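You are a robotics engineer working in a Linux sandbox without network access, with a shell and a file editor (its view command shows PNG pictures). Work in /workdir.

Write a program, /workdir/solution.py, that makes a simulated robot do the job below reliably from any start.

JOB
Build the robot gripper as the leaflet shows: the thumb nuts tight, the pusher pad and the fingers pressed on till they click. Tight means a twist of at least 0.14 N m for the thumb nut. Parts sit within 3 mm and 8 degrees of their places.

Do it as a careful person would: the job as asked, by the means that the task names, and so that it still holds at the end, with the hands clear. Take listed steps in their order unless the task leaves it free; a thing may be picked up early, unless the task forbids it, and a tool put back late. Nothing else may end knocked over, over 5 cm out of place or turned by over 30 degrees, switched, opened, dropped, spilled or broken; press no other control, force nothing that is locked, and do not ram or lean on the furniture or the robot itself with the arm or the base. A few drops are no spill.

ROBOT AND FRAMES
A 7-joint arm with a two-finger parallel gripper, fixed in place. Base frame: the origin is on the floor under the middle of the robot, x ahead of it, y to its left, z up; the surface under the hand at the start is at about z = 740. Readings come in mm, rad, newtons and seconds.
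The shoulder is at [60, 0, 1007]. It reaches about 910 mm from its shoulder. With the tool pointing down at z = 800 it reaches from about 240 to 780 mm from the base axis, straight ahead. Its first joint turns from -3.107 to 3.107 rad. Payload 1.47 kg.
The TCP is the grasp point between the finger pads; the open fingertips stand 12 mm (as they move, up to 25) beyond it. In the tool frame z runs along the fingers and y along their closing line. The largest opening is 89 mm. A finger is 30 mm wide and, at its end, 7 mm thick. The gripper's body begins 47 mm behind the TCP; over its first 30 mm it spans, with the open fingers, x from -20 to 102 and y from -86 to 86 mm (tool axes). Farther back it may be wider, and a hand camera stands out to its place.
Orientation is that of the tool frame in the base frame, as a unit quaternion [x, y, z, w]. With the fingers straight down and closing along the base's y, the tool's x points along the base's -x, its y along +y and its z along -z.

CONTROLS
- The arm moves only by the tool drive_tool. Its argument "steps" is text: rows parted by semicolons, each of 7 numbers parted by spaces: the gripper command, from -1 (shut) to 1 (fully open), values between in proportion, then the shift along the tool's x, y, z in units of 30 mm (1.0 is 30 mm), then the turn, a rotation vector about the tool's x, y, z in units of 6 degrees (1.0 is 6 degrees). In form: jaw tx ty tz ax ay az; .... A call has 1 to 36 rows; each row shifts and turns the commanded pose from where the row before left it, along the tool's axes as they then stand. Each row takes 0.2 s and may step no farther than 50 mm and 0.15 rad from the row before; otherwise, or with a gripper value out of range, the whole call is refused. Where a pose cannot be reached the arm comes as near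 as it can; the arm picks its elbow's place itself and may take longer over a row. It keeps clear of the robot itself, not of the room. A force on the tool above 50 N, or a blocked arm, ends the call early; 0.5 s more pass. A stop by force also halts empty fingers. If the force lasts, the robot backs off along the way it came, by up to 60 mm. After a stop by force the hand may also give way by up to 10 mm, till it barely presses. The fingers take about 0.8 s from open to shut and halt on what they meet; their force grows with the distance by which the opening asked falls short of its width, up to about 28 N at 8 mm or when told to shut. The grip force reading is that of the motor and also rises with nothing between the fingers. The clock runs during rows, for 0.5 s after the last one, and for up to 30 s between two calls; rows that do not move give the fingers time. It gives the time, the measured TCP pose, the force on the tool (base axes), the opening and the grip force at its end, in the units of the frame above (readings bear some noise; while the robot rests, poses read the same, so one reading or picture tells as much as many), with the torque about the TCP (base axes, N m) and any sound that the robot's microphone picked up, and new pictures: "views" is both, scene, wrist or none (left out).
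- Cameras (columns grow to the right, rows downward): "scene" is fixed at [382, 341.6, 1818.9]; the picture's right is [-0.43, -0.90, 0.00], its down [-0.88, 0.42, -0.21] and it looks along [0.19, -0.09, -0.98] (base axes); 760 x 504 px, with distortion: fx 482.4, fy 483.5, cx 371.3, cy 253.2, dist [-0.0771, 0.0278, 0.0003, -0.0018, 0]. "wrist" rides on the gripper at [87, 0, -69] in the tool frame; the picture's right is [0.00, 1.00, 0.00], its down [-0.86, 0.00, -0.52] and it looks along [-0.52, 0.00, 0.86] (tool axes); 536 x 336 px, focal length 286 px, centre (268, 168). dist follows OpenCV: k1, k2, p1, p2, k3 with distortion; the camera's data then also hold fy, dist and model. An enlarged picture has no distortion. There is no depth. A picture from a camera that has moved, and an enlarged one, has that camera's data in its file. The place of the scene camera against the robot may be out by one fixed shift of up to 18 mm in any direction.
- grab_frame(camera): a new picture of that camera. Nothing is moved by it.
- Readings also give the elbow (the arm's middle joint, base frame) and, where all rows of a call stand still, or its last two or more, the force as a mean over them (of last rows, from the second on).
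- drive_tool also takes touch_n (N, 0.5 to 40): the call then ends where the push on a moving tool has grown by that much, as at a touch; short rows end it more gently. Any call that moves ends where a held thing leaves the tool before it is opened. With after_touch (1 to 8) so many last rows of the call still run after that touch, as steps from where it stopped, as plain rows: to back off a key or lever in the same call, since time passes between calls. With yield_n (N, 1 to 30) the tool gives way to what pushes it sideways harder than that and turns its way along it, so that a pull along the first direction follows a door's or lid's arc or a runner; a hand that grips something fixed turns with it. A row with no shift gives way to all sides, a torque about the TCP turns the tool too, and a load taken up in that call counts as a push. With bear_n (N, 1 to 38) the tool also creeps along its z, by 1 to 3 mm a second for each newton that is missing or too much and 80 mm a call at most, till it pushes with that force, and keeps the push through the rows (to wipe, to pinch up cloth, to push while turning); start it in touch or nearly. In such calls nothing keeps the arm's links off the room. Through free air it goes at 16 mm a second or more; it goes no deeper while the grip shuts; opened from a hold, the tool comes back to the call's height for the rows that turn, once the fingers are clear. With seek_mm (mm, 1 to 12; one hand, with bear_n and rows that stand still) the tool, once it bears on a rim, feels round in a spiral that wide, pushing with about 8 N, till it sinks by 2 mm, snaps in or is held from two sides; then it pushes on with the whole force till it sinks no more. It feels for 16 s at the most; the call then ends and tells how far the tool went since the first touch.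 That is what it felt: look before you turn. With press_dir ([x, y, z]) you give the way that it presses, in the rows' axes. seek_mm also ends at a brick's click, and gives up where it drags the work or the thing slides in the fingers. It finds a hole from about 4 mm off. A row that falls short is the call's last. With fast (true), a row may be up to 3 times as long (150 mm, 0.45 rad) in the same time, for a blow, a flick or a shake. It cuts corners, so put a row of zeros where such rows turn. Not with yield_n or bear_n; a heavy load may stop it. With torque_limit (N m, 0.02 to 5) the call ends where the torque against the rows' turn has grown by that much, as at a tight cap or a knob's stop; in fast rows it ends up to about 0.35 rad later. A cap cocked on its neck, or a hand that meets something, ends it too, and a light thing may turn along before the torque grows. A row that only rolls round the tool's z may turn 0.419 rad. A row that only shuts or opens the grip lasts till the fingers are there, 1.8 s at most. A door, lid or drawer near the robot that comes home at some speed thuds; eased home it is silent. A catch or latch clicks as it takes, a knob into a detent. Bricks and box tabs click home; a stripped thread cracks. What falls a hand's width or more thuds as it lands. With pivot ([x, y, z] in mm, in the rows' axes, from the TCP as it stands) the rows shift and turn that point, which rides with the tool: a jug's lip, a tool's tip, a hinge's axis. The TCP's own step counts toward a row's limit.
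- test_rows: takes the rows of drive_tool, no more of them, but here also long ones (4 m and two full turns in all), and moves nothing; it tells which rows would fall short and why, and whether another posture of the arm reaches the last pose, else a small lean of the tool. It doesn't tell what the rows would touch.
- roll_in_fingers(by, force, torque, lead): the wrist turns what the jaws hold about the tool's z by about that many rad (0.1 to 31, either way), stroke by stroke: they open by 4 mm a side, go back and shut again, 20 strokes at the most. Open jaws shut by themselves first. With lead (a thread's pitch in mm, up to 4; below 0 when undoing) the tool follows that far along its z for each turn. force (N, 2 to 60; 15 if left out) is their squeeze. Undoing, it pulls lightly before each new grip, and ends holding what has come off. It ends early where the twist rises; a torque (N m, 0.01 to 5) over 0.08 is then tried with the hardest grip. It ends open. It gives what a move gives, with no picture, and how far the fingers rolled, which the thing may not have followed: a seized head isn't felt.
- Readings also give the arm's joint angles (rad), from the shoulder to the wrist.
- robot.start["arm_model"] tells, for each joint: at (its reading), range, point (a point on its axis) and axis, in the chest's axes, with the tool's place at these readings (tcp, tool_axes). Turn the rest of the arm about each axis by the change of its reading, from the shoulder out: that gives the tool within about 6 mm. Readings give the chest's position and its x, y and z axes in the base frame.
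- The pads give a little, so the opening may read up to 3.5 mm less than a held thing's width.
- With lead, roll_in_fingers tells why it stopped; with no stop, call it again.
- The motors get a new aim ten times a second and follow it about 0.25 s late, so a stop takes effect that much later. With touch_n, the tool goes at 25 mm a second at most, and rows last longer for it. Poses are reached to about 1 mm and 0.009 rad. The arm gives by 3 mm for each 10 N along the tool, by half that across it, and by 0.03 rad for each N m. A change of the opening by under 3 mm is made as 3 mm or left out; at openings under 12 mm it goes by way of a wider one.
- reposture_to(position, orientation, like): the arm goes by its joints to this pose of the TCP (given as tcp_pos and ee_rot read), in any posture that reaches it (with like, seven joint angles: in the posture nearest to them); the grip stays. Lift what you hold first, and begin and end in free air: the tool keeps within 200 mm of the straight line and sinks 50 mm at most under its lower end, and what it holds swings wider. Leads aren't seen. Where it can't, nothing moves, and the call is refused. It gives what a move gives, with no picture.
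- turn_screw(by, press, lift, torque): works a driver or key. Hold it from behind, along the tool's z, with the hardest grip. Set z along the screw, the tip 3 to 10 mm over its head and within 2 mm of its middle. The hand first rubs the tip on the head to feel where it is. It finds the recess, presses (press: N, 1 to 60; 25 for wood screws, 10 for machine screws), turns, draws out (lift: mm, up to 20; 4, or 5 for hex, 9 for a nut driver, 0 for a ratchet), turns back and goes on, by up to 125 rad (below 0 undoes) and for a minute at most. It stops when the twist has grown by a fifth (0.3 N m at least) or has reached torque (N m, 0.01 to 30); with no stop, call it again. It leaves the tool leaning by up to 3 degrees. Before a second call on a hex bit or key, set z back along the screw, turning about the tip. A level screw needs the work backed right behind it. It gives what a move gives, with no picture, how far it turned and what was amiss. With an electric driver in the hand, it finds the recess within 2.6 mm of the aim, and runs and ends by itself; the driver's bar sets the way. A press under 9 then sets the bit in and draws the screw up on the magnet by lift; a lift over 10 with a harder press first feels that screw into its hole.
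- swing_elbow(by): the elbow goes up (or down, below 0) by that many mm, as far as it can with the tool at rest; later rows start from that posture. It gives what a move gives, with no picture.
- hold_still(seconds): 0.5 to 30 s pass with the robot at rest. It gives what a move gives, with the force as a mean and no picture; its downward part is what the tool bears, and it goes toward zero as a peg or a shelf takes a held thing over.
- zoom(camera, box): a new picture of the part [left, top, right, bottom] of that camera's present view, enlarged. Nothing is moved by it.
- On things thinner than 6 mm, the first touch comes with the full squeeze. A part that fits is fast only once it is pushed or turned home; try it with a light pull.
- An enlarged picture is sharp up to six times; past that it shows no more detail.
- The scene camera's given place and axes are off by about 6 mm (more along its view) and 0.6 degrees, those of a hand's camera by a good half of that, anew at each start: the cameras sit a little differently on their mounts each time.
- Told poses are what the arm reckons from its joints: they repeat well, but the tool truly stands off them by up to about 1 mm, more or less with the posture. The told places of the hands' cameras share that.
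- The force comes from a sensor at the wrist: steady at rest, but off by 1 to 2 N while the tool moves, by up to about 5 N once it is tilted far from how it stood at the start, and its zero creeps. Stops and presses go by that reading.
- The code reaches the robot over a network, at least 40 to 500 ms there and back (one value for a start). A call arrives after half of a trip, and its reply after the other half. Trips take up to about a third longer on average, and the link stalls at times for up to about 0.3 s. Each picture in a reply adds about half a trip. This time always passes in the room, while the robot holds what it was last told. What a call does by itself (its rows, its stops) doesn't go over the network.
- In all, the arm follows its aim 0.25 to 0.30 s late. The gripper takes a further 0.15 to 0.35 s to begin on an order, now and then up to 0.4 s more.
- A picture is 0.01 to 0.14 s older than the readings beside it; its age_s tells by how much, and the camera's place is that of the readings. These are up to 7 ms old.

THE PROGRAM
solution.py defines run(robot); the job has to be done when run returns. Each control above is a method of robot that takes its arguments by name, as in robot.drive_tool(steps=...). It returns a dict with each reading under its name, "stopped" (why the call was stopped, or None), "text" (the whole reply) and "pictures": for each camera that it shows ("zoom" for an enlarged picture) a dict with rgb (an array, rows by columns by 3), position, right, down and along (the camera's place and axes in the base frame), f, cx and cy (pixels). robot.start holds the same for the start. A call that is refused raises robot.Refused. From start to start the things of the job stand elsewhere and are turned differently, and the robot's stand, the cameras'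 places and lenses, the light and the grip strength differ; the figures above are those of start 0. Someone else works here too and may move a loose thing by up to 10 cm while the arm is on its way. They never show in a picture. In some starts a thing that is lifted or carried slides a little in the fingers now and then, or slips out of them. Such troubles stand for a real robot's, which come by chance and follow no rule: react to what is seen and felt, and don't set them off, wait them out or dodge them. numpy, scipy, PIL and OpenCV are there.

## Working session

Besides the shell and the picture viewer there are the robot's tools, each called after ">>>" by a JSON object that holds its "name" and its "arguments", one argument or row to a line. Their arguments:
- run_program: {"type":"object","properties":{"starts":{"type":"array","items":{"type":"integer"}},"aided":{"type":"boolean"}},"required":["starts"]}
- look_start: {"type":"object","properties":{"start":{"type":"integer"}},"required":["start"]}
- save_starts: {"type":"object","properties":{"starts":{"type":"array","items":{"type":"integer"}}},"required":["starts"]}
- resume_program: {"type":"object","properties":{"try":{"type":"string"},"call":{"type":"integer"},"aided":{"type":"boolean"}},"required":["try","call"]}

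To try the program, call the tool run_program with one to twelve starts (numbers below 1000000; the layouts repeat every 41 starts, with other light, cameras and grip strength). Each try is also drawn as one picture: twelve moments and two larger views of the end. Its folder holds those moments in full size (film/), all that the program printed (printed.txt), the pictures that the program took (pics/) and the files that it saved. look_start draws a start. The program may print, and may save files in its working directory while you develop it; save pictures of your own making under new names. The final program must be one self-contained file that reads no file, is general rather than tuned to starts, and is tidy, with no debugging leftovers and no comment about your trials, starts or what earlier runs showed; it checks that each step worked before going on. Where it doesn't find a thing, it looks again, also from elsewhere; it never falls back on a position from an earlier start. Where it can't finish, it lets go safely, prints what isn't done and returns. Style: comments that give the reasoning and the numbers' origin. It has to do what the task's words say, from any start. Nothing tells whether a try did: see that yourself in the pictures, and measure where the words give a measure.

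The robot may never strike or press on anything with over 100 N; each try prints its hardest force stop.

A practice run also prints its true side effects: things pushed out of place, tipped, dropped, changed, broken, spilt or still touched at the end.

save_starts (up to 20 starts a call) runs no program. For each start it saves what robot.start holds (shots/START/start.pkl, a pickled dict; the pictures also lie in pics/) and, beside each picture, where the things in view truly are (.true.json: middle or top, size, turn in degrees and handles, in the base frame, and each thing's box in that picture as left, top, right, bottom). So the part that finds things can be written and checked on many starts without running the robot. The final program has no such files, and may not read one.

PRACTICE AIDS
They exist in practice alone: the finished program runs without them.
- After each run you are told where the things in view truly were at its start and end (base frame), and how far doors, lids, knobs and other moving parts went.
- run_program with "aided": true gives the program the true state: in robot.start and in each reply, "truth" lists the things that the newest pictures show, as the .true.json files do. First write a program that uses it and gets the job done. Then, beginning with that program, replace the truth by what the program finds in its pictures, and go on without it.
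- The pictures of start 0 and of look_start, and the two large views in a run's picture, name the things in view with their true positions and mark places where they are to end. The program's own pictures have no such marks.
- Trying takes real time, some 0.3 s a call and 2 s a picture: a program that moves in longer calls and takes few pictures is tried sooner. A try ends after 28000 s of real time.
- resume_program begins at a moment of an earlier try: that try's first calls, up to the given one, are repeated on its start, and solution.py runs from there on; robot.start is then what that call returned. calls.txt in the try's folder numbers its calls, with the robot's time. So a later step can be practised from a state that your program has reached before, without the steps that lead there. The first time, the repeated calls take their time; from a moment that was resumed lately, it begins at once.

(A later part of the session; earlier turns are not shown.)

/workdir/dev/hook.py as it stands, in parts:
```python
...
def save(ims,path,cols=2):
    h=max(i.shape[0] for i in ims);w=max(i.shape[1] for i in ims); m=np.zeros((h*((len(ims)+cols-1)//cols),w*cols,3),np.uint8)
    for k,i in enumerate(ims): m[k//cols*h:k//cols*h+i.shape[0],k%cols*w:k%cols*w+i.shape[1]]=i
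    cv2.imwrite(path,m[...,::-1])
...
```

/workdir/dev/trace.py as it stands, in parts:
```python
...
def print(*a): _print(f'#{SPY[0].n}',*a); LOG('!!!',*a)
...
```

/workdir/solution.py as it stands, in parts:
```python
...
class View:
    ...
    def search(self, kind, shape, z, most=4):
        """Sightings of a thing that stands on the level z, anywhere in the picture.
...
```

>>> {"name": "run_program", "arguments": {
  "starts": [31,240,319,349,406,410,453,497,546,589,634,682],
  "aided": false
}}

```text
start 31: the program ran to its end; ended at 1759 s after 701 calls; force stops 0; side effects: none; picture: runs/063_start31/film.png
truly, at the start (base frame, mm): gripper body middle [642.0, 51.0, 780.0], turned 36.0 degrees; red spring middle [806.0, 243.0, 777.0], turned -84.0 degrees; piston middle [726.0, 234.0, 796.0], turned -84.0 degrees; base jaw middle [603.0, 402.0, 779.0], turned -84.0 degrees; grip sleeve middle [596.0, -177.0, 770.0], turned -82.0 degrees; base jaw middle [612.0, 318.0, 779.0], turned -84.0 degrees; grip sleeve middle [607.0, -261.0, 770.0], turned -82.0 degrees; base jaw middle [621.0, 233.0, 779.0], turned -84.0 degrees; grip sleeve middle [619.0, -345.0, 770.0], turned -82.0 degrees; gripper cover middle [741.0, 377.0, 770.0], turned -84.0 degrees; gripper finger middle [516.0, -187.0, 778.0], turned -82.0 degrees; thumb nut middle [675.0, -166.0, 767.0], turned -82.0 degrees; gripper finger middle [528.0, -272.0, 778.0], turned -82.0 degrees; thumb nut middle [686.0, -250.0, 767.0], turned -82.0 degrees; gripper finger middle [539.0, -356.0, 778.0], turned -82.0 degrees; thumb nut middle [698.0, -334.0, 767.0], turned -82.0 degrees
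truly, at the end (base frame, mm): gripper body middle [639.0, 52.0, 780.0], turned 37.0 degrees; base jaw middle [618.0, 81.0, 807.0], turned 128.0 degrees; grip sleeve middle [626.0, 21.0, 844.0], turned 2.0 degrees; base jaw middle [675.0, 56.0, 807.0], turned 8.0 degrees; grip sleeve middle [674.0, 56.0, 844.0], turned -49.0 degrees; base jaw middle [625.0, 19.0, 807.0], turned -113.0 degrees; grip sleeve middle [619.0, 79.0, 844.0], turned -102.0 degrees; gripper cover middle [639.0, 51.0, 814.0], turned -83.0 degrees; gripper finger middle [623.0, 14.0, 837.0], turned -112.0 degrees; thumb nut middle [657.0, 93.0, 819.0], turned -24.0 degrees; gripper finger middle [680.0, 57.0, 837.0], turned 8.0 degrees; thumb nut middle [595.0, 46.0, 819.0], turned -82.0 degrees; gripper finger middle [615.0, 85.0, 837.0], turned 127.0 degrees; thumb nut middle [666.0, 16.0, 819.0], turned -134.0 degrees; pusher pad middle [639.0, 51.0, 837.0], turned -40.0 degrees; gripper parts board middle [701.0, 327.0, 755.0], turned -84.0 degrees
Setback: the jaw slipped out of the fingers.
A thumb nut is tight at 0.22 N m.
A thumb nut is tight at 0.27 N m.
A thumb nut is tight at 0.24 N m.
Setback: the finger slipped out of the fingers.
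Setback: a fallen finger had to be stood up.
The gripper is built.

start 240: the program ran to its end; ended at 1174 s after 520 calls; force stops 0; side effects: none; picture: runs/063_start240/film.png
truly, at the start (base frame, mm): gripper body middle [444.0, 401.0, 780.0], turned -89.0 degrees; red spring middle [330.0, 593.0, 777.0], turned -53.0 degrees; piston middle [266.0, 545.0, 796.0], turned -53.0 degrees; base jaw middle [74.0, 625.0, 779.0], turned -53.0 degrees; grip sleeve middle [565.0, 205.0, 770.0], turned -58.0 degrees; base jaw middle [125.0, 557.0, 779.0], turned -53.0 degrees; grip sleeve middle [610.0, 133.0, 770.0], turned -58.0 degrees; base jaw middle [176.0, 490.0, 779.0], turned -53.0 degrees; grip sleeve middle [654.0, 60.0, 770.0], turned -58.0 degrees; gripper cover middle [206.0, 675.0, 770.0], turned -53.0 degrees; gripper finger middle [497.0, 163.0, 778.0], turned -58.0 degrees; thumb nut middle [634.0, 247.0, 767.0], turned -58.0 degrees; gripper finger middle [542.0, 91.0, 778.0], turned -58.0 degrees; thumb nut middle [678.0, 175.0, 767.0], turned -58.0 degrees; gripper finger middle [586.0, 19.0, 778.0], turned -58.0 degrees; thumb nut middle [722.0, 102.0, 767.0], turned -58.0 degrees
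truly, at the end (base frame, mm): gripper body middle [444.0, 401.0, 780.0], turned -89.0 degrees; base jaw middle [427.0, 370.0, 807.0], turned -120.0 degrees; grip sleeve middle [479.0, 402.0, 844.0], turned -79.0 degrees; base jaw middle [426.0, 433.0, 807.0], turned 121.0 degrees; grip sleeve middle [427.0, 431.0, 844.0], turned 54.0 degrees; base jaw middle [480.0, 402.0, 807.0], turned 1.0 degrees; grip sleeve middle [428.0, 372.0, 844.0], turned -10.0 degrees; gripper cover middle [444.0, 402.0, 814.0], turned -90.0 degrees; gripper finger middle [486.0, 402.0, 837.0], turned 0.0 degrees; thumb nut middle [399.0, 401.0, 819.0], turned -102.0 degrees; gripper finger middle [424.0, 437.0, 837.0], turned 120.0 degrees; thumb nut middle [467.0, 363.0, 819.0], turned 30.0 degrees; gripper finger middle [424.0, 366.0, 837.0], turned -120.0 degrees; thumb nut middle [467.0, 440.0, 819.0], turned -31.0 degrees; pusher pad middle [444.0, 401.0, 837.0], turned -129.0 degrees; robot gripper leaflet middle [679.0, 564.0, 873.0], turned -36.0 degrees
A thumb nut is tight at 0.24 N m.
A thumb nut is tight at 0.23 N m.
A thumb nut is tight at 0.22 N m.
The gripper is built.

start 319: the program ran to its end; ended at 1848 s after 785 calls; force stops 0; side effects: none; picture: runs/063_start319/film.png
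truly, at the start (base frame, mm): gripper body middle [460.0, 18.0, 780.0], turned 178.0 degrees; red spring middle [651.0, 239.0, 777.0], turned -87.0 degrees; piston middle [571.0, 236.0, 796.0], turned -87.0 degrees; base jaw middle [458.0, 411.0, 779.0], turned -87.0 degrees; grip sleeve middle [534.0, -207.0, 770.0], turned -89.0 degrees; base jaw middle [462.0, 326.0, 779.0], turned -87.0 degrees; grip sleeve middle [536.0, -292.0, 770.0], turned -89.0 degrees; base jaw middle [465.0, 241.0, 779.0], turned -87.0 degrees; grip sleeve middle [538.0, -377.0, 770.0], turned -89.0 degrees; gripper cover middle [594.0, 377.0, 770.0], turned -87.0 degrees; gripper finger middle [454.0, -209.0, 778.0], turned -89.0 degrees; thumb nut middle [614.0, -205.0, 767.0], turned -89.0 degrees; gripper finger middle [456.0, -294.0, 778.0], turned -89.0 degrees; thumb nut middle [616.0, -290.0, 767.0], turned -89.0 degrees; gripper finger middle [458.0, -379.0, 778.0], turned -89.0 degrees; thumb nut middle [618.0, -375.0, 767.0], turned -89.0 degrees
truly, at the end (base frame, mm): gripper body middle [460.0, 18.0, 780.0], turned 178.0 degrees; base jaw middle [429.0, 38.0, 807.0], turned 147.0 degrees; grip sleeve middle [459.0, -15.0, 844.0], turned -157.0 degrees; base jaw middle [492.0, 35.0, 807.0], turned 28.0 degrees; grip sleeve middle [490.0, 33.0, 844.0], turned -28.0 degrees; base jaw middle [458.0, -17.0, 807.0], turned -92.0 degrees; grip sleeve middle [431.0, 37.0, 844.0], turned -82.0 degrees; gripper cover middle [459.0, 18.0, 814.0], turned -62.0 degrees; gripper finger middle [458.0, -22.0, 837.0], turned -92.0 degrees; thumb nut middle [462.0, 63.0, 819.0], turned -5.0 degrees; gripper finger middle [496.0, 37.0, 837.0], turned 29.0 degrees; thumb nut middle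 [420.0, -3.0, 819.0], turned -68.0 degrees; gripper finger middle [425.0, 41.0, 837.0], turned 148.0 degrees; thumb nut middle [498.0, -6.0, 819.0], turned -135.0 degrees; pusher pad middle [460.0, 18.0, 837.0], turned -120.0 degrees; gripper parts board middle [551.0, 330.0, 755.0], turned -87.0 degrees
Setback: the jaw slipped out of the fingers.
Setback: the jaw slipped out of the fingers.
A thumb nut is tight at 0.27 N m.
A thumb nut is tight at 0.25 N m.
A thumb nut is tight at 0.25 N m.
Setback: the pusher pad slipped out of the fingers.
Setback: the fingers didn't get the pusher pad.
Setback: the pusher pad is too close to something.
The gripper is built.

start 349: the program ran to its end; ended at 1590 s after 576 calls; force stops 0; side effects: none; picture: runs/063_start349/film.png
truly, at the start (base frame, mm): gripper body middle [578.0, 152.0, 780.0], turned 138.0 degrees; red spring middle [690.0, 382.0, 777.0], turned -78.0 degrees; piston middle [612.0, 365.0, 796.0], turned -78.0 degrees; base jaw middle [472.0, 520.0, 779.0], turned -78.0 degrees; grip sleeve middle [569.0, -73.0, 770.0], turned -80.0 degrees; base jaw middle [489.0, 436.0, 779.0], turned -78.0 degrees; grip sleeve middle [584.0, -156.0, 770.0], turned -80.0 degrees; base jaw middle [507.0, 353.0, 779.0], turned -78.0 degrees; grip sleeve middle [600.0, -240.0, 770.0], turned -80.0 degrees; gripper cover middle [612.0, 508.0, 770.0], turned -78.0 degrees; gripper finger middle [490.0, -87.0, 778.0], turned -80.0 degrees; thumb nut middle [648.0, -58.0, 767.0], turned -80.0 degrees; gripper finger middle [506.0, -171.0, 778.0], turned -80.0 degrees; thumb nut middle [663.0, -142.0, 767.0], turned -80.0 degrees; gripper finger middle [521.0, -254.0, 778.0], turned -80.0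 degrees; thumb nut middle [678.0, -225.0, 767.0], turned -80.0 degrees
truly, at the end (base frame, mm): gripper body middle [577.0, 152.0, 780.0], turned 138.0 degrees; piston middle [578.0, 152.0, 802.0], turned -124.0 degrees; base jaw middle [554.0, 125.0, 807.0], turned -132.0 degrees; grip sleeve middle [611.0, 145.0, 844.0], turned -82.0 degrees; base jaw middle [566.0, 186.0, 807.0], turned 108.0 degrees; grip sleeve middle [567.0, 184.0, 844.0], turned 38.0 degrees; base jaw middle [613.0, 144.0, 807.0], turned -12.0 degrees; grip sleeve middle [555.0, 126.0, 844.0], turned -8.0 degrees; gripper cover middle [578.0, 152.0, 814.0], turned -102.0 degrees; gripper finger middle [618.0, 143.0, 837.0], turned -12.0 degrees; thumb nut middle [533.0, 161.0, 819.0], turned -95.0 degrees; gripper finger middle [565.0, 191.0, 837.0], turned 108.0 degrees; thumb nut middle [591.0, 109.0, 819.0], turned -161.0 degrees; gripper finger middle [550.0, 121.0, 837.0], turned -132.0 degrees; thumb nut middle [607.0, 185.0, 819.0], turned -52.0 degrees; pusher pad middle [578.0, 152.0, 837.0], turned -129.0 degrees
Setback: the fingers didn't get the jaw.
A thumb nut is tight at 0.24 N m.
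A thumb nut is tight at 0.21 N m.
A thumb nut is tight at 0.22 N m.
The gripper is built.

start 406: the program ran to its end; ended at 1676 s after 695 calls; force stops 0; side effects: none; picture: runs/063_start406/film.png
truly, at the start (base frame, mm): gripper body middle [432.0, 48.0, 780.0], turned 117.0 degrees; red spring middle [586.0, 244.0, 777.0], turned -86.0 degrees; piston middle [506.0, 239.0, 796.0], turned -86.0 degrees; base jaw middle [390.0, 412.0, 779.0], turned -86.0 degrees; grip sleeve middle [405.0, -135.0, 770.0], turned -92.0 degrees; base jaw middle [395.0, 327.0, 779.0], turned -86.0 degrees; grip sleeve middle [403.0, -220.0, 770.0], turned -92.0 degrees; base jaw middle [400.0, 242.0, 779.0], turned -86.0 degrees; grip sleeve middle [400.0, -304.0, 770.0], turned -92.0 degrees; gripper cover middle [527.0, 380.0, 770.0], turned -86.0 degrees; gripper finger middle [325.0, -132.0, 778.0], turned -92.0 degrees; thumb nut middle [485.0, -137.0, 767.0], turned -92.0 degrees; gripper finger middle [323.0, -217.0, 778.0], turned -92.0 degrees; thumb nut middle [483.0, -222.0, 767.0], turned -92.0 degrees; gripper finger middle [320.0, -302.0, 778.0], turned -92.0 degrees; thumb nut middle [480.0, -307.0, 767.0], turned -92.0 degrees
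truly, at the end (base frame, mm): gripper body middle [432.0, 48.0, 780.0], turned 116.0 degrees; base jaw middle [462.0, 29.0, 807.0], turned -34.0 degrees; grip sleeve middle [435.0, 82.0, 844.0], turned 17.0 degrees; base jaw middle [401.0, 33.0, 807.0], turned -153.0 degrees; grip sleeve middle [403.0, 33.0, 844.0], turned -36.0 degrees; base jaw middle [435.0, 84.0, 807.0], turned 86.0 degrees; grip sleeve middle [460.0, 30.0, 844.0], turned -103.0 degrees; gripper cover middle [432.0, 49.0, 814.0], turned -123.0 degrees; gripper finger middle [466.0, 26.0, 837.0], turned -33.0 degrees; thumb nut middle [429.0, 3.0, 819.0], turned -21.0 degrees; gripper finger middle [435.0, 89.0, 837.0], turned 86.0 degrees; thumb nut middle [473.0, 68.0, 819.0], turned -64.0 degrees; gripper finger middle [397.0, 30.0, 837.0], turned -153.0 degrees; thumb nut middle [395.0, 73.0, 819.0], turned -128.0 degrees; pusher pad middle [433.0, 48.0, 837.0], turned -36.0 degrees; gripper fittings board middle [403.0, -220.0, 750.0], turned -92.0 degrees
Setback: the fingers didn't get the jaw.
Setback: the cover slipped out of the fingers.
A thumb nut is tight at 0.26 N m.
A thumb nut is tight at 0.23 N m.
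A thumb nut is tight at 0.26 N m.
Setback: the sleeve slipped out of the fingers.
The gripper is built.

start 410: the program ran to its end; ended at 1335 s after 529 calls; force stops 0; side effects: none; picture: runs/063_start410/film.png
truly, at the start (base frame, mm): gripper body middle [655.0, 87.0, 780.0], turned -36.0 degrees; red spring middle [754.0, 341.0, 777.0], turned -86.0 degrees; piston middle [674.0, 336.0, 796.0], turned -86.0 degrees; base jaw middle [558.0, 509.0, 779.0], turned -86.0 degrees; grip sleeve middle [635.0, -133.0, 770.0], turned -95.0 degrees; base jaw middle [563.0, 424.0, 779.0], turned -86.0 degrees; grip sleeve middle [628.0, -218.0, 770.0], turned -95.0 degrees; base jaw middle [569.0, 339.0, 779.0], turned -86.0 degrees; grip sleeve middle [621.0, -303.0, 770.0], turned -95.0 degrees; gripper cover middle [695.0, 478.0, 770.0], turned -86.0 degrees; gripper finger middle [555.0, -126.0, 778.0], turned -95.0 degrees; thumb nut middle [715.0, -140.0, 767.0], turned -95.0 degrees; gripper finger middle [548.0, -211.0, 778.0], turned -95.0 degrees; thumb nut middle [707.0, -224.0, 767.0], turned -95.0 degrees; gripper finger middle [541.0, -296.0, 778.0], turned -95.0 degrees; thumb nut middle [700.0, -309.0, 767.0], turned -95.0 degrees
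truly, at the end (base frame, mm): gripper body middle [655.0, 87.0, 780.0], turned -36.0 degrees; base jaw middle [670.0, 54.0, 807.0], turned -67.0 degrees; grip sleeve middle [675.0, 114.0, 844.0], turned -28.0 degrees; base jaw middle [619.0, 91.0, 807.0], turned 173.0 degrees; grip sleeve middle [621.0, 91.0, 844.0], turned -68.0 degrees; base jaw middle [676.0, 116.0, 807.0], turned 54.0 degrees; grip sleeve middle [669.0, 56.0, 844.0], turned -134.0 degrees; gripper cover middle [655.0, 87.0, 814.0], turned -156.0 degrees; gripper finger middle [680.0, 120.0, 837.0], turned 53.0 degrees; thumb nut middle [628.0, 51.0, 819.0], turned -57.0 degrees; gripper finger middle [614.0, 91.0, 837.0], turned 173.0 degrees; thumb nut middle [700.0, 82.0, 819.0], turned -100.0 degrees; gripper finger middle [672.0, 49.0, 837.0], turned -67.0 degrees; thumb nut middle [637.0, 128.0, 819.0], turned -161.0 degrees; pusher pad middle [655.0, 87.0, 837.0], turned -67.0 degrees; robot gripper leaflet middle [946.0, 181.0, 873.0], turned -95.0 degrees
A thumb nut is tight at 0.24 N m.
A thumb nut is tight at 0.21 N m.
A thumb nut is tight at 0.22 N m.
The gripper is built.

start 453: the program ran to its end; ended at 1254 s after 548 calls; force stops 0; side effects: none; picture: runs/063_start453/film.png
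truly, at the start (base frame, mm): gripper body middle [594.0, 172.0, 780.0], turned -177.0 degrees; red spring middle [648.0, 326.0, 777.0], turned -102.0 degrees; piston middle [569.0, 343.0, 796.0], turned -102.0 degrees; base jaw middle [503.0, 540.0, 779.0], turned -102.0 degrees; grip sleeve middle [502.0, -72.0, 770.0], turned -66.0 degrees; base jaw middle [486.0, 457.0, 779.0], turned -102.0 degrees; grip sleeve middle [537.0, -149.0, 770.0], turned -66.0 degrees; base jaw middle [468.0, 374.0, 779.0], turned -102.0 degrees; grip sleeve middle [573.0, -226.0, 770.0], turned -66.0 degrees; gripper cover middle [627.0, 474.0, 770.0], turned -102.0 degrees; gripper finger middle [429.0, -105.0, 778.0], turned -66.0 degrees; thumb nut middle [575.0, -39.0, 767.0], turned -66.0 degrees; gripper finger middle [465.0, -182.0, 778.0], turned -66.0 degrees; thumb nut middle [610.0, -116.0, 767.0], turned -66.0 degrees; gripper finger middle [500.0, -259.0, 778.0], turned -66.0 degrees; thumb nut middle [645.0, -193.0, 767.0], turned -66.0 degrees
truly, at the end (base frame, mm): gripper body middle [594.0, 172.0, 780.0], turned -177.0 degrees; base jaw middle [624.0, 191.0, 807.0], turned 33.0 degrees; grip sleeve middle [565.0, 187.0, 844.0], turned -85.0 degrees; base jaw middle [596.0, 137.0, 807.0], turned -88.0 degrees; grip sleeve middle [596.0, 138.0, 844.0], turned 41.0 degrees; base jaw middle [563.0, 188.0, 807.0], turned 153.0 degrees; grip sleeve middle [623.0, 191.0, 844.0], turned -9.0 degrees; gripper cover middle [594.0, 172.0, 814.0], turned -57.0 degrees; gripper finger middle [559.0, 190.0, 837.0], turned 153.0 degrees; thumb nut middle [634.0, 151.0, 819.0], turned -119.0 degrees; gripper finger middle [596.0, 131.0, 837.0], turned -87.0 degrees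; thumb nut middle [592.0, 217.0, 819.0], turned 12.0 degrees; gripper finger middle [629.0, 194.0, 837.0], turned 32.0 degrees; thumb nut middle [556.0, 147.0, 819.0], turned -41.0 degrees; pusher pad middle [594.0, 172.0, 837.0], turned -153.0 degrees; robot gripper leaflet middle [867.0, 172.0, 873.0], turned -87.0 degrees
A thumb nut is tight at 0.24 N m.
A thumb nut is tight at 0.22 N m.
A thumb nut is tight at 0.23 N m.
Setback: the fingers didn't get the pusher pad.
The gripper is built.

start 497: the program ran to its end; ended at 1267 s after 541 calls; force stops 0; side effects: none; picture: runs/063_start497/film.png
truly, at the start (base frame, mm): gripper body middle [570.0, -70.0, 780.0], turned 88.0 degrees; red spring middle [723.0, 164.0, 777.0], turned -80.0 degrees; piston middle [645.0, 150.0, 796.0], turned -80.0 degrees; base jaw middle [510.0, 309.0, 779.0], turned -80.0 degrees; grip sleeve middle [584.0, -264.0, 770.0], turned -99.0 degrees; base jaw middle [525.0, 225.0, 779.0], turned -80.0 degrees; grip sleeve middle [571.0, -348.0, 770.0], turned -99.0 degrees; base jaw middle [540.0, 141.0, 779.0], turned -80.0 degrees; grip sleeve middle [558.0, -432.0, 770.0], turned -99.0 degrees; gripper cover middle [650.0, 293.0, 770.0], turned -80.0 degrees; gripper finger middle [505.0, -252.0, 778.0], turned -99.0 degrees; thumb nut middle [663.0, -277.0, 767.0], turned -99.0 degrees; gripper finger middle [492.0, -336.0, 778.0], turned -99.0 degrees; thumb nut middle [650.0, -361.0, 767.0], turned -99.0 degrees; gripper finger middle [479.0, -420.0, 778.0], turned -99.0 degrees; thumb nut middle [637.0, -445.0, 767.0], turned -99.0 degrees
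truly, at the end (base frame, mm): gripper body middle [569.0, -71.0, 780.0], turned 87.0 degrees; base jaw middle [534.0, -69.0, 807.0], turned 177.0 degrees; grip sleeve middle [585.0, -101.0, 844.0], turned -131.0 degrees; base jaw middle [588.0, -41.0, 807.0], turned 57.0 degrees; grip sleeve middle [587.0, -42.0, 844.0], turned -12.0 degrees; base jaw middle [586.0, -102.0, 807.0], turned -63.0 degrees; grip sleeve middle [535.0, -69.0, 844.0], turned -63.0 degrees; gripper cover middle [569.0, -71.0, 814.0], turned -152.0 degrees; gripper finger middle [588.0, -107.0, 837.0], turned -63.0 degrees; thumb nut middle [548.0, -31.0, 819.0], turned -155.0 degrees; gripper finger middle [591.0, -36.0, 837.0], turned 57.0 degrees; thumb nut middle [545.0, -109.0, 819.0], turned -36.0 degrees; gripper finger middle [529.0, -69.0, 837.0], turned 177.0 degrees; thumb nut middle [614.0, -73.0, 819.0], turned -110.0 degrees; pusher pad middle [570.0, -71.0, 837.0], turned -178.0 degrees; gripper fittings board middle [571.0, -348.0, 750.0], turned -99.0 degrees
A thumb nut is tight at 0.22 N m.
A thumb nut is tight at 0.22 N m.
A thumb nut is tight at 0.24 N m.
The gripper is built.

start 546: the program ran to its end; ended at 1334 s after 556 calls; force stops 0; side effects: none; picture: runs/063_start546/film.png
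truly, at the start (base frame, mm): gripper body middle [517.0, 59.0, 780.0], turned 56.0 degrees; red spring middle [614.0, 240.0, 777.0], turned -100.0 degrees; piston middle [535.0, 254.0, 796.0], turned -100.0 degrees; base jaw middle [462.0, 449.0, 779.0], turned -100.0 degrees; grip sleeve middle [448.0, -181.0, 770.0], turned -86.0 degrees; base jaw middle [448.0, 365.0, 779.0], turned -100.0 degrees; grip sleeve middle [453.0, -266.0, 770.0], turned -86.0 degrees; base jaw middle [433.0, 282.0, 779.0], turned -100.0 degrees; grip sleeve middle [458.0, -351.0, 770.0], turned -86.0 degrees; gripper cover middle [588.0, 387.0, 770.0], turned -100.0 degrees; gripper finger middle [368.0, -186.0, 778.0], turned -86.0 degrees; thumb nut middle [528.0, -176.0, 767.0], turned -86.0 degrees; gripper finger middle [373.0, -271.0, 778.0], turned -86.0 degrees; thumb nut middle [533.0, -261.0, 767.0], turned -86.0 degrees; gripper finger middle [378.0, -356.0, 778.0], turned -86.0 degrees; thumb nut middle [538.0, -346.0, 767.0], turned -86.0 degrees
truly, at the end (base frame, mm): gripper body middle [517.0, 59.0, 780.0], turned 55.0 degrees; base jaw middle [488.0, 79.0, 807.0], turned 145.0 degrees; grip sleeve middle [515.0, 26.0, 844.0], turned 12.0 degrees; grip sleeve middle [548.0, 74.0, 844.0], turned -41.0 degrees; grip sleeve middle [490.0, 78.0, 844.0], turned -78.0 degrees; gripper cover middle [517.0, 59.0, 814.0], turned 176.0 degrees; gripper finger middle [514.0, 19.0, 837.0], turned -95.0 degrees; thumb nut middle [521.0, 104.0, 819.0], turned -7.0 degrees; gripper finger middle [555.0, 77.0, 837.0], turned 26.0 degrees; thumb nut middle [477.0, 40.0, 819.0], turned -85.0 degrees; gripper finger middle [484.0, 82.0, 837.0], turned 146.0 degrees; thumb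 nut middle [554.0, 33.0, 819.0], turned -115.0 degrees; pusher pad middle [517.0, 59.0, 837.0], turned -47.0 degrees; gripper parts board middle [536.0, 350.0, 755.0], turned -100.0 degrees; robot gripper leaflet middle [851.0, 39.0, 873.0], turned -98.0 degrees; gripper fittings board middle [453.0, -266.0, 750.0], turned -86.0 degrees
A thumb nut is tight at 0.22 N m.
A thumb nut is tight at 0.26 N m.
A thumb nut is tight at 0.30 N m.
Setback: the sleeve slipped out of the fingers.
The gripper is built.

start 589: the program ran to its end; ended at 1338 s after 546 calls; force stops 0; side effects: none; picture: runs/063_start589/film.png
truly, at the start (base frame, mm): gripper body middle [450.0, 64.0, 780.0], turned -169.0 degrees; red spring middle [531.0, 258.0, 777.0], turned -108.0 degrees; piston middle [455.0, 282.0, 796.0], turned -108.0 degrees; base jaw middle [410.0, 486.0, 779.0], turned -108.0 degrees; grip sleeve middle [428.0, -140.0, 770.0], turned -62.0 degrees; base jaw middle [384.0, 405.0, 779.0], turned -108.0 degrees; grip sleeve middle [467.0, -216.0, 770.0], turned -62.0 degrees; base jaw middle [358.0, 323.0, 779.0], turned -108.0 degrees; grip sleeve middle [507.0, -291.0, 770.0], turned -62.0 degrees; gripper cover middle [526.0, 406.0, 770.0], turned -108.0 degrees; gripper finger middle [357.0, -177.0, 778.0], turned -62.0 degrees; thumb nut middle [499.0, -103.0, 767.0], turned -62.0 degrees; gripper finger middle [396.0, -253.0, 778.0], turned -62.0 degrees; thumb nut middle [538.0, -179.0, 767.0], turned -62.0 degrees; gripper finger middle [436.0, -328.0, 778.0], turned -62.0 degrees; thumb nut middle [578.0, -254.0, 767.0], turned -62.0 degrees
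truly, at the end (base frame, mm): gripper body middle [450.0, 64.0, 780.0], turned -169.0 degrees; base jaw middle [457.0, 29.0, 807.0], turned -79.0 degrees; grip sleeve middle [476.0, 86.0, 844.0], turned 0.0 degrees; base jaw middle [416.0, 76.0, 807.0], turned 161.0 degrees; grip sleeve middle [418.0, 76.0, 844.0], turned -49.0 degrees; base jaw middle [478.0, 88.0, 807.0], turned 41.0 degrees; grip sleeve middle [457.0, 31.0, 844.0], turned -101.0 degrees; gripper cover middle [450.0, 64.0, 814.0], turned -169.0 degrees; gripper finger middle [458.0, 24.0, 837.0], turned -79.0 degrees; thumb nut middle [416.0, 35.0, 819.0], turned -32.0 degrees; gripper finger middle [481.0, 91.0, 837.0], turned 41.0 degrees; thumb nut middle [492.0, 49.0, 819.0], turned -83.0 degrees; gripper finger middle [412.0, 78.0, 837.0], turned 161.0 degrees; thumb nut middle [442.0, 108.0, 819.0], turned 45.0 degrees; pusher pad middle [451.0, 64.0, 837.0], turned -110.0 degrees; gripper fittings board middle [467.0, -216.0, 750.0], turned -62.0 degrees
A thumb nut is tight at 0.22 N m.
A thumb nut is tight at 0.22 N m.
A thumb nut is tight at 0.21 N m.
The gripper is built.

start 634: the program ran to its end; ended at 1388 s after 590 calls; force stops 0; side effects: none; picture: runs/063_start634/film.png
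truly, at the start (base frame, mm): gripper body middle [509.0, 92.0, 780.0], turned -2.0 degrees; red spring middle [685.0, 325.0, 777.0], turned -84.0 degrees; piston middle [605.0, 316.0, 796.0], turned -84.0 degrees; base jaw middle [482.0, 484.0, 779.0], turned -84.0 degrees; grip sleeve middle [508.0, -98.0, 770.0], turned -95.0 degrees; base jaw middle [491.0, 400.0, 779.0], turned -84.0 degrees; grip sleeve middle [501.0, -183.0, 770.0], turned -95.0 degrees; base jaw middle [500.0, 315.0, 779.0], turned -84.0 degrees; grip sleeve middle [494.0, -267.0, 770.0], turned -95.0 degrees; gripper cover middle [620.0, 459.0, 770.0], turned -84.0 degrees; gripper finger middle [429.0, -91.0, 778.0], turned -95.0 degrees; thumb nut middle [588.0, -105.0, 767.0], turned -95.0 degrees; gripper finger middle [421.0, -176.0, 778.0], turned -95.0 degrees; thumb nut middle [581.0, -190.0, 767.0], turned -95.0 degrees; gripper finger middle [414.0, -260.0, 778.0], turned -95.0 degrees; thumb nut middle [573.0, -274.0, 767.0], turned -95.0 degrees
truly, at the end (base frame, mm): gripper body middle [509.0, 92.0, 780.0], turned -2.0 degrees; base jaw middle [479.0, 76.0, 807.0], turned -152.0 degrees; grip sleeve middle [539.0, 74.0, 844.0], turned -115.0 degrees; base jaw middle [511.0, 128.0, 807.0], turned 88.0 degrees; grip sleeve middle [511.0, 125.0, 844.0], turned 20.0 degrees; base jaw middle [540.0, 73.0, 807.0], turned -32.0 degrees; grip sleeve middle [481.0, 77.0, 844.0], turned -39.0 degrees; gripper cover middle [509.0, 93.0, 814.0], turned -122.0 degrees; gripper finger middle [544.0, 71.0, 837.0], turned -32.0 degrees; thumb nut middle [471.0, 116.0, 819.0], turned -142.0 degrees; gripper finger middle [511.0, 133.0, 837.0], turned 88.0 degrees; thumb nut middle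 [508.0, 47.0, 819.0], turned -9.0 degrees; gripper finger middle [474.0, 73.0, 837.0], turned -152.0 degrees; thumb nut middle [549.0, 113.0, 819.0], turned -61.0 degrees; pusher pad middle [510.0, 92.0, 837.0], turned -152.0 degrees; gripper fittings board middle [501.0, -183.0, 750.0], turned -95.0 degrees
A thumb nut is tight at 0.21 N m.
A thumb nut is tight at 0.23 N m.
A thumb nut is tight at 0.23 N m.
Setback: the finger slipped out of the fingers.
Setback: the finger slipped out of the fingers.
The gripper is built.

start 682: the program ran to its end; ended at 1158 s after 503 calls; force stops 0; side effects: none; picture: runs/063_start682/film.png
truly, at the start (base frame, mm): gripper body middle [444.0, 45.0, 780.0], turned 132.0 degrees; red spring middle [572.0, 266.0, 777.0], turned -85.0 degrees; piston middle [492.0, 258.0, 796.0], turned -85.0 degrees; base jaw middle [371.0, 428.0, 779.0], turned -85.0 degrees; grip sleeve middle [397.0, -172.0, 770.0], turned -75.0 degrees; base jaw middle [379.0, 343.0, 779.0], turned -85.0 degrees; grip sleeve middle [419.0, -254.0, 770.0], turned -75.0 degrees; base jaw middle [387.0, 258.0, 779.0], turned -85.0 degrees; grip sleeve middle [441.0, -336.0, 770.0], turned -75.0 degrees; gripper cover middle [509.0, 400.0, 770.0], turned -85.0 degrees; gripper finger middle [320.0, -192.0, 778.0], turned -75.0 degrees; thumb nut middle [475.0, -152.0, 767.0], turned -75.0 degrees; gripper finger middle [342.0, -275.0, 778.0], turned -75.0 degrees; thumb nut middle [496.0, -234.0, 767.0], turned -75.0 degrees; gripper finger middle [363.0, -357.0, 778.0], turned -75.0 degrees; thumb nut middle [518.0, -316.0, 767.0], turned -75.0 degrees
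truly, at the end (base frame, mm): gripper body middle [443.0, 44.0, 780.0], turned 132.0 degrees; base jaw middle [435.0, 79.0, 807.0], turned 102.0 degrees; grip sleeve middle [417.0, 21.0, 844.0], turned -9.0 degrees; base jaw middle [477.0, 33.0, 807.0], turned -18.0 degrees; grip sleeve middle [475.0, 33.0, 844.0], turned -58.0 degrees; base jaw middle [416.0, 20.0, 807.0], turned -138.0 degrees; grip sleeve middle [436.0, 78.0, 844.0], turned 67.0 degrees; gripper cover middle [442.0, 44.0, 814.0], turned -108.0 degrees; gripper finger middle [412.0, 17.0, 837.0], turned -140.0 degrees; thumb nut middle [476.0, 74.0, 819.0], turned -39.0 degrees; gripper finger middle [482.0, 31.0, 837.0], turned -18.0 degrees; thumb nut middle [400.0, 58.0, 819.0], turned -94.0 degrees; gripper finger middle [434.0, 84.0, 837.0], turned 101.0 degrees; thumb nut middle [452.0, 0.0, 819.0], turned -143.0 degrees; pusher pad middle [443.0, 44.0, 837.0], turned -82.0 degrees; gripper parts board middle [468.0, 351.0, 755.0], turned -85.0 degrees
A thumb nut is tight at 0.22 N m.
A thumb nut is tight at 0.22 N m.
A thumb nut is tight at 0.25 N m.
The gripper is built.
```

```bash
cd /workdir && md5sum solution.py runs/063_start682/solution.py && cp solution.py dev/final_v3.py && python3 - <<'E'
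import ast,re
from PIL import Image, ImageDraw
src=open('solution.py').read(); t=ast.parse(src)
names=[a.asname or a.name for n in ast.walk(t) if isinstance(n,(ast.Import,ast.ImportFrom)) for a in n.names]
names+=[n.name for n in ast.walk(t) if isinstance(n,(ast.FunctionDef,ast.ClassDef))]
names+=[x.id for n in t.body if isinstance(n,ast.Assign) for g in n.targets for x in ast.walk(g) if isinstance(x,ast.Name)]
print('unused',[n for n in set(names) if len(re.findall(r'\b'+n+r'\b',src))<2]); print('longest',max(map(len,src.split('\n'))))
print([l.strip() for l in src.split('\n') if re.search(r'\b(trial runs?|truth|pickle|open\(|earlier run|start \d)',l)])
S=[31,240,319,349,406,410,453,497,546,589,634,682]
M=Image.new('RGB',(4*480,3*300))
for i,s in enumerate(S):
    im=Image.open(f'runs/063_start{s}/film.png'); w,h=im.size
    c=im.crop((0,h-400,w//2,h)).resize((480,300)); ImageDraw.Draw(c).text((4,4),str(s),fill=(255,0,0)); M.paste(c,(i%4*480,i//4*300))
M.save('pics/m.png')
import glob
M=Image.new('RGB',(4*480,3*300))
for i,s in enumerate(S):
    im=Image.open(f'runs/063_start{s}/film.png'); w,h=im.size
    f=sorted(glob.glob(f'runs/063_start{s}/pics/*_zoom.png'))[-3]
    c=Image.open(f).convert('RGB').resize((480,300)); ImageDraw.Draw(c).text((4,4),str(s),fill=(255,0,0)); M.paste(c,(i%4*480,i//4*300))
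M.save('pics/m2.png')
E
ls runs/063_start240/film | tail -4
```

```text
6d07388698c611ce8b6087790df3c10d  solution.py
6d07388698c611ce8b6087790df3c10d  runs/063_start682/solution.py
unused []
longest 120
[]
08_707s.png
09_882s.png
10_1033s.png
11_1174s.png
```

View /workdir/pics/m.png

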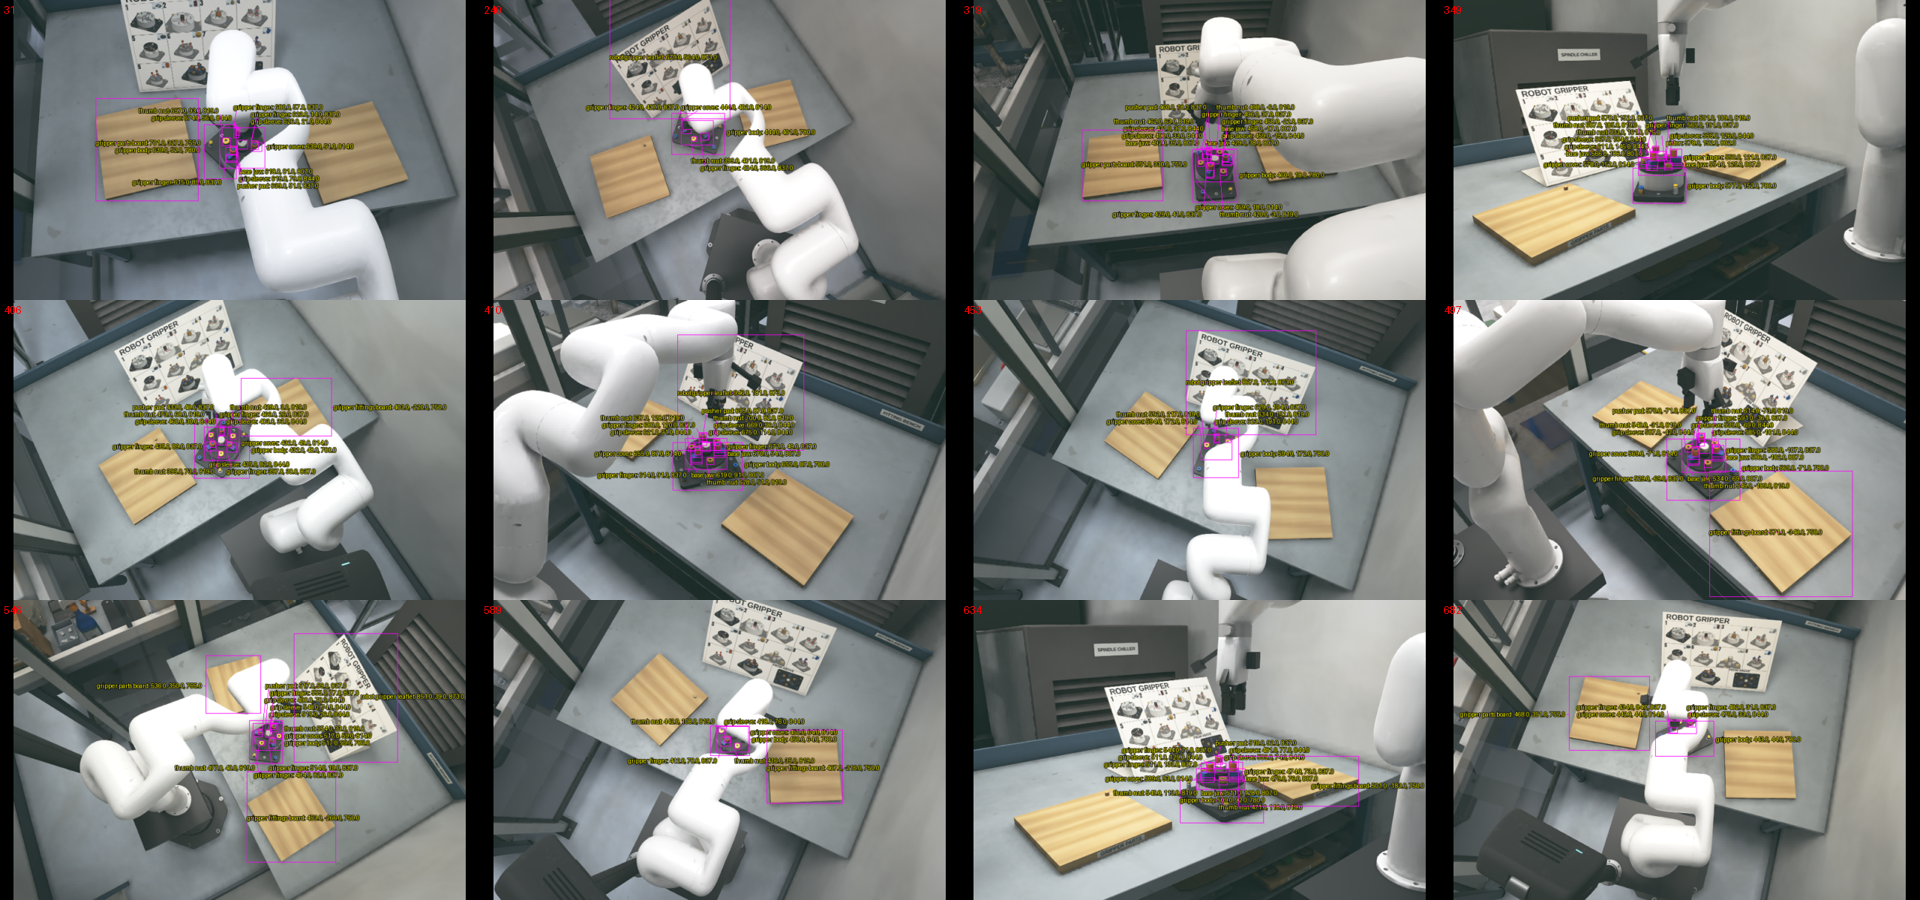

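View /workdir/pics/m2.png

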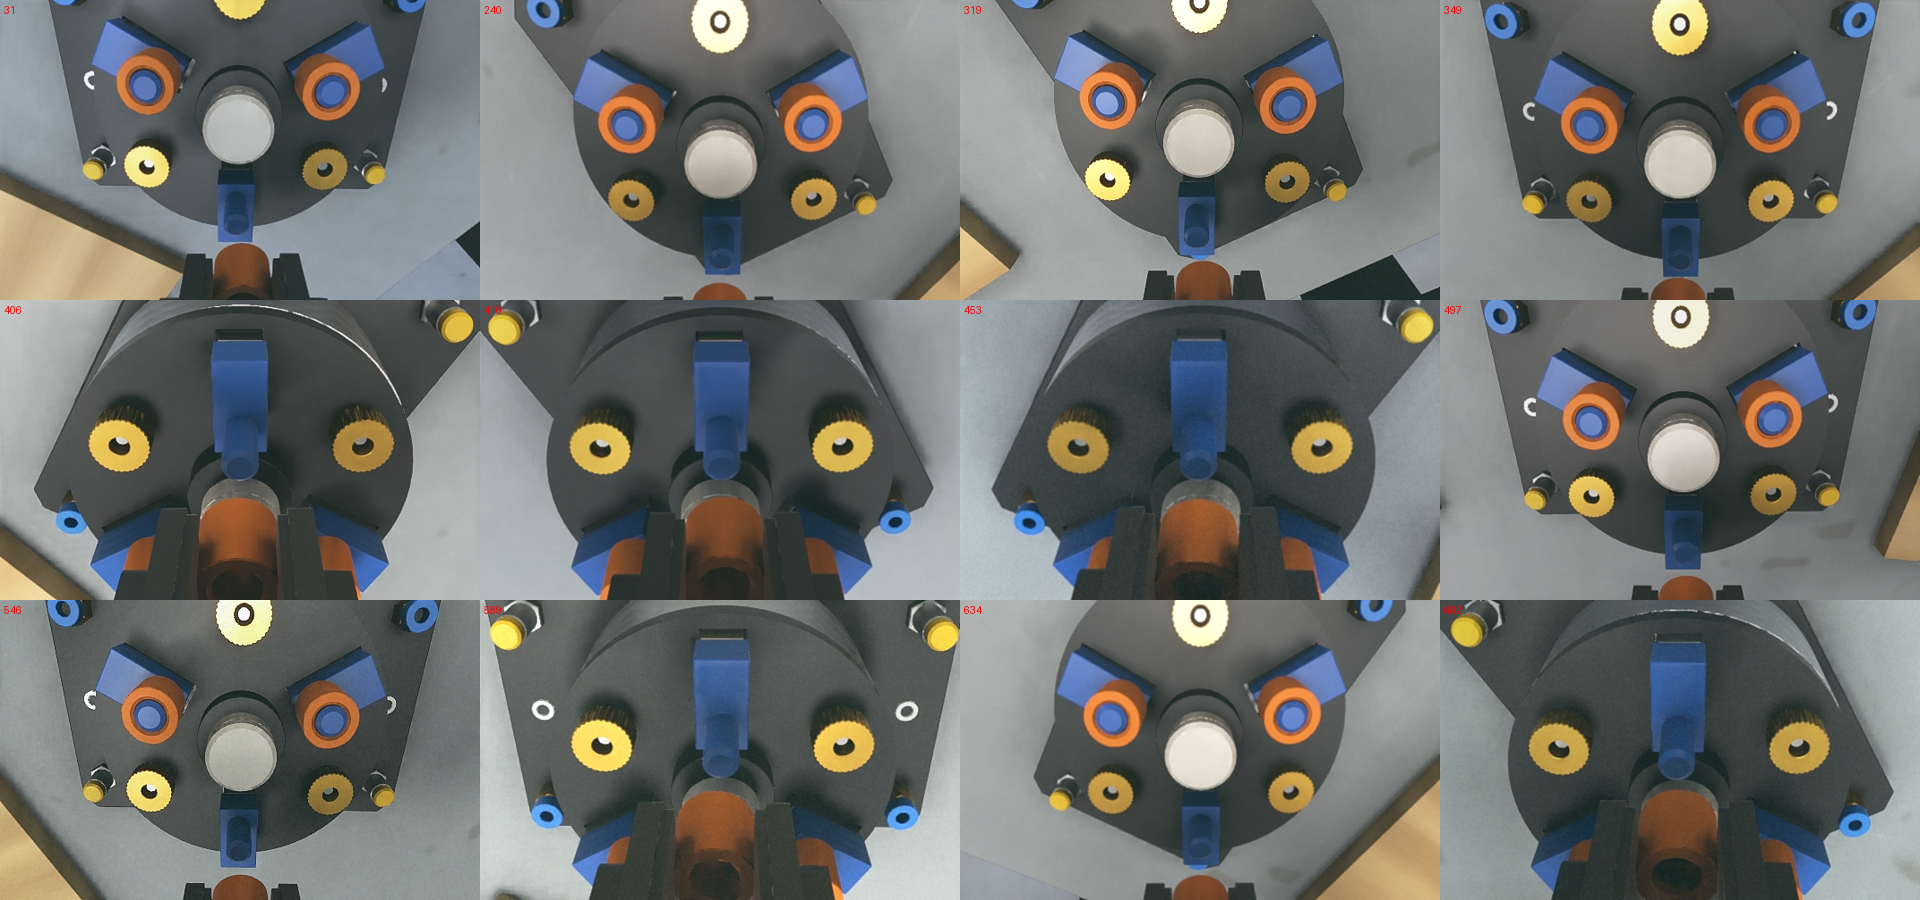

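```bash
cd /workdir && md5sum solution.py dev/final_v3.py && python3 -c "import ast;ast.parse(open('solution.py').read());print('parses')" && wc -l solution.py && grep -nE "open\(|pickle|truth|np\.load|imread|imwrite" solution.py | head
```

```text
6d07388698c611ce8b6087790df3c10d  solution.py
6d07388698c611ce8b6087790df3c10d  dev/final_v3.py
parses
1557 solution.py
```

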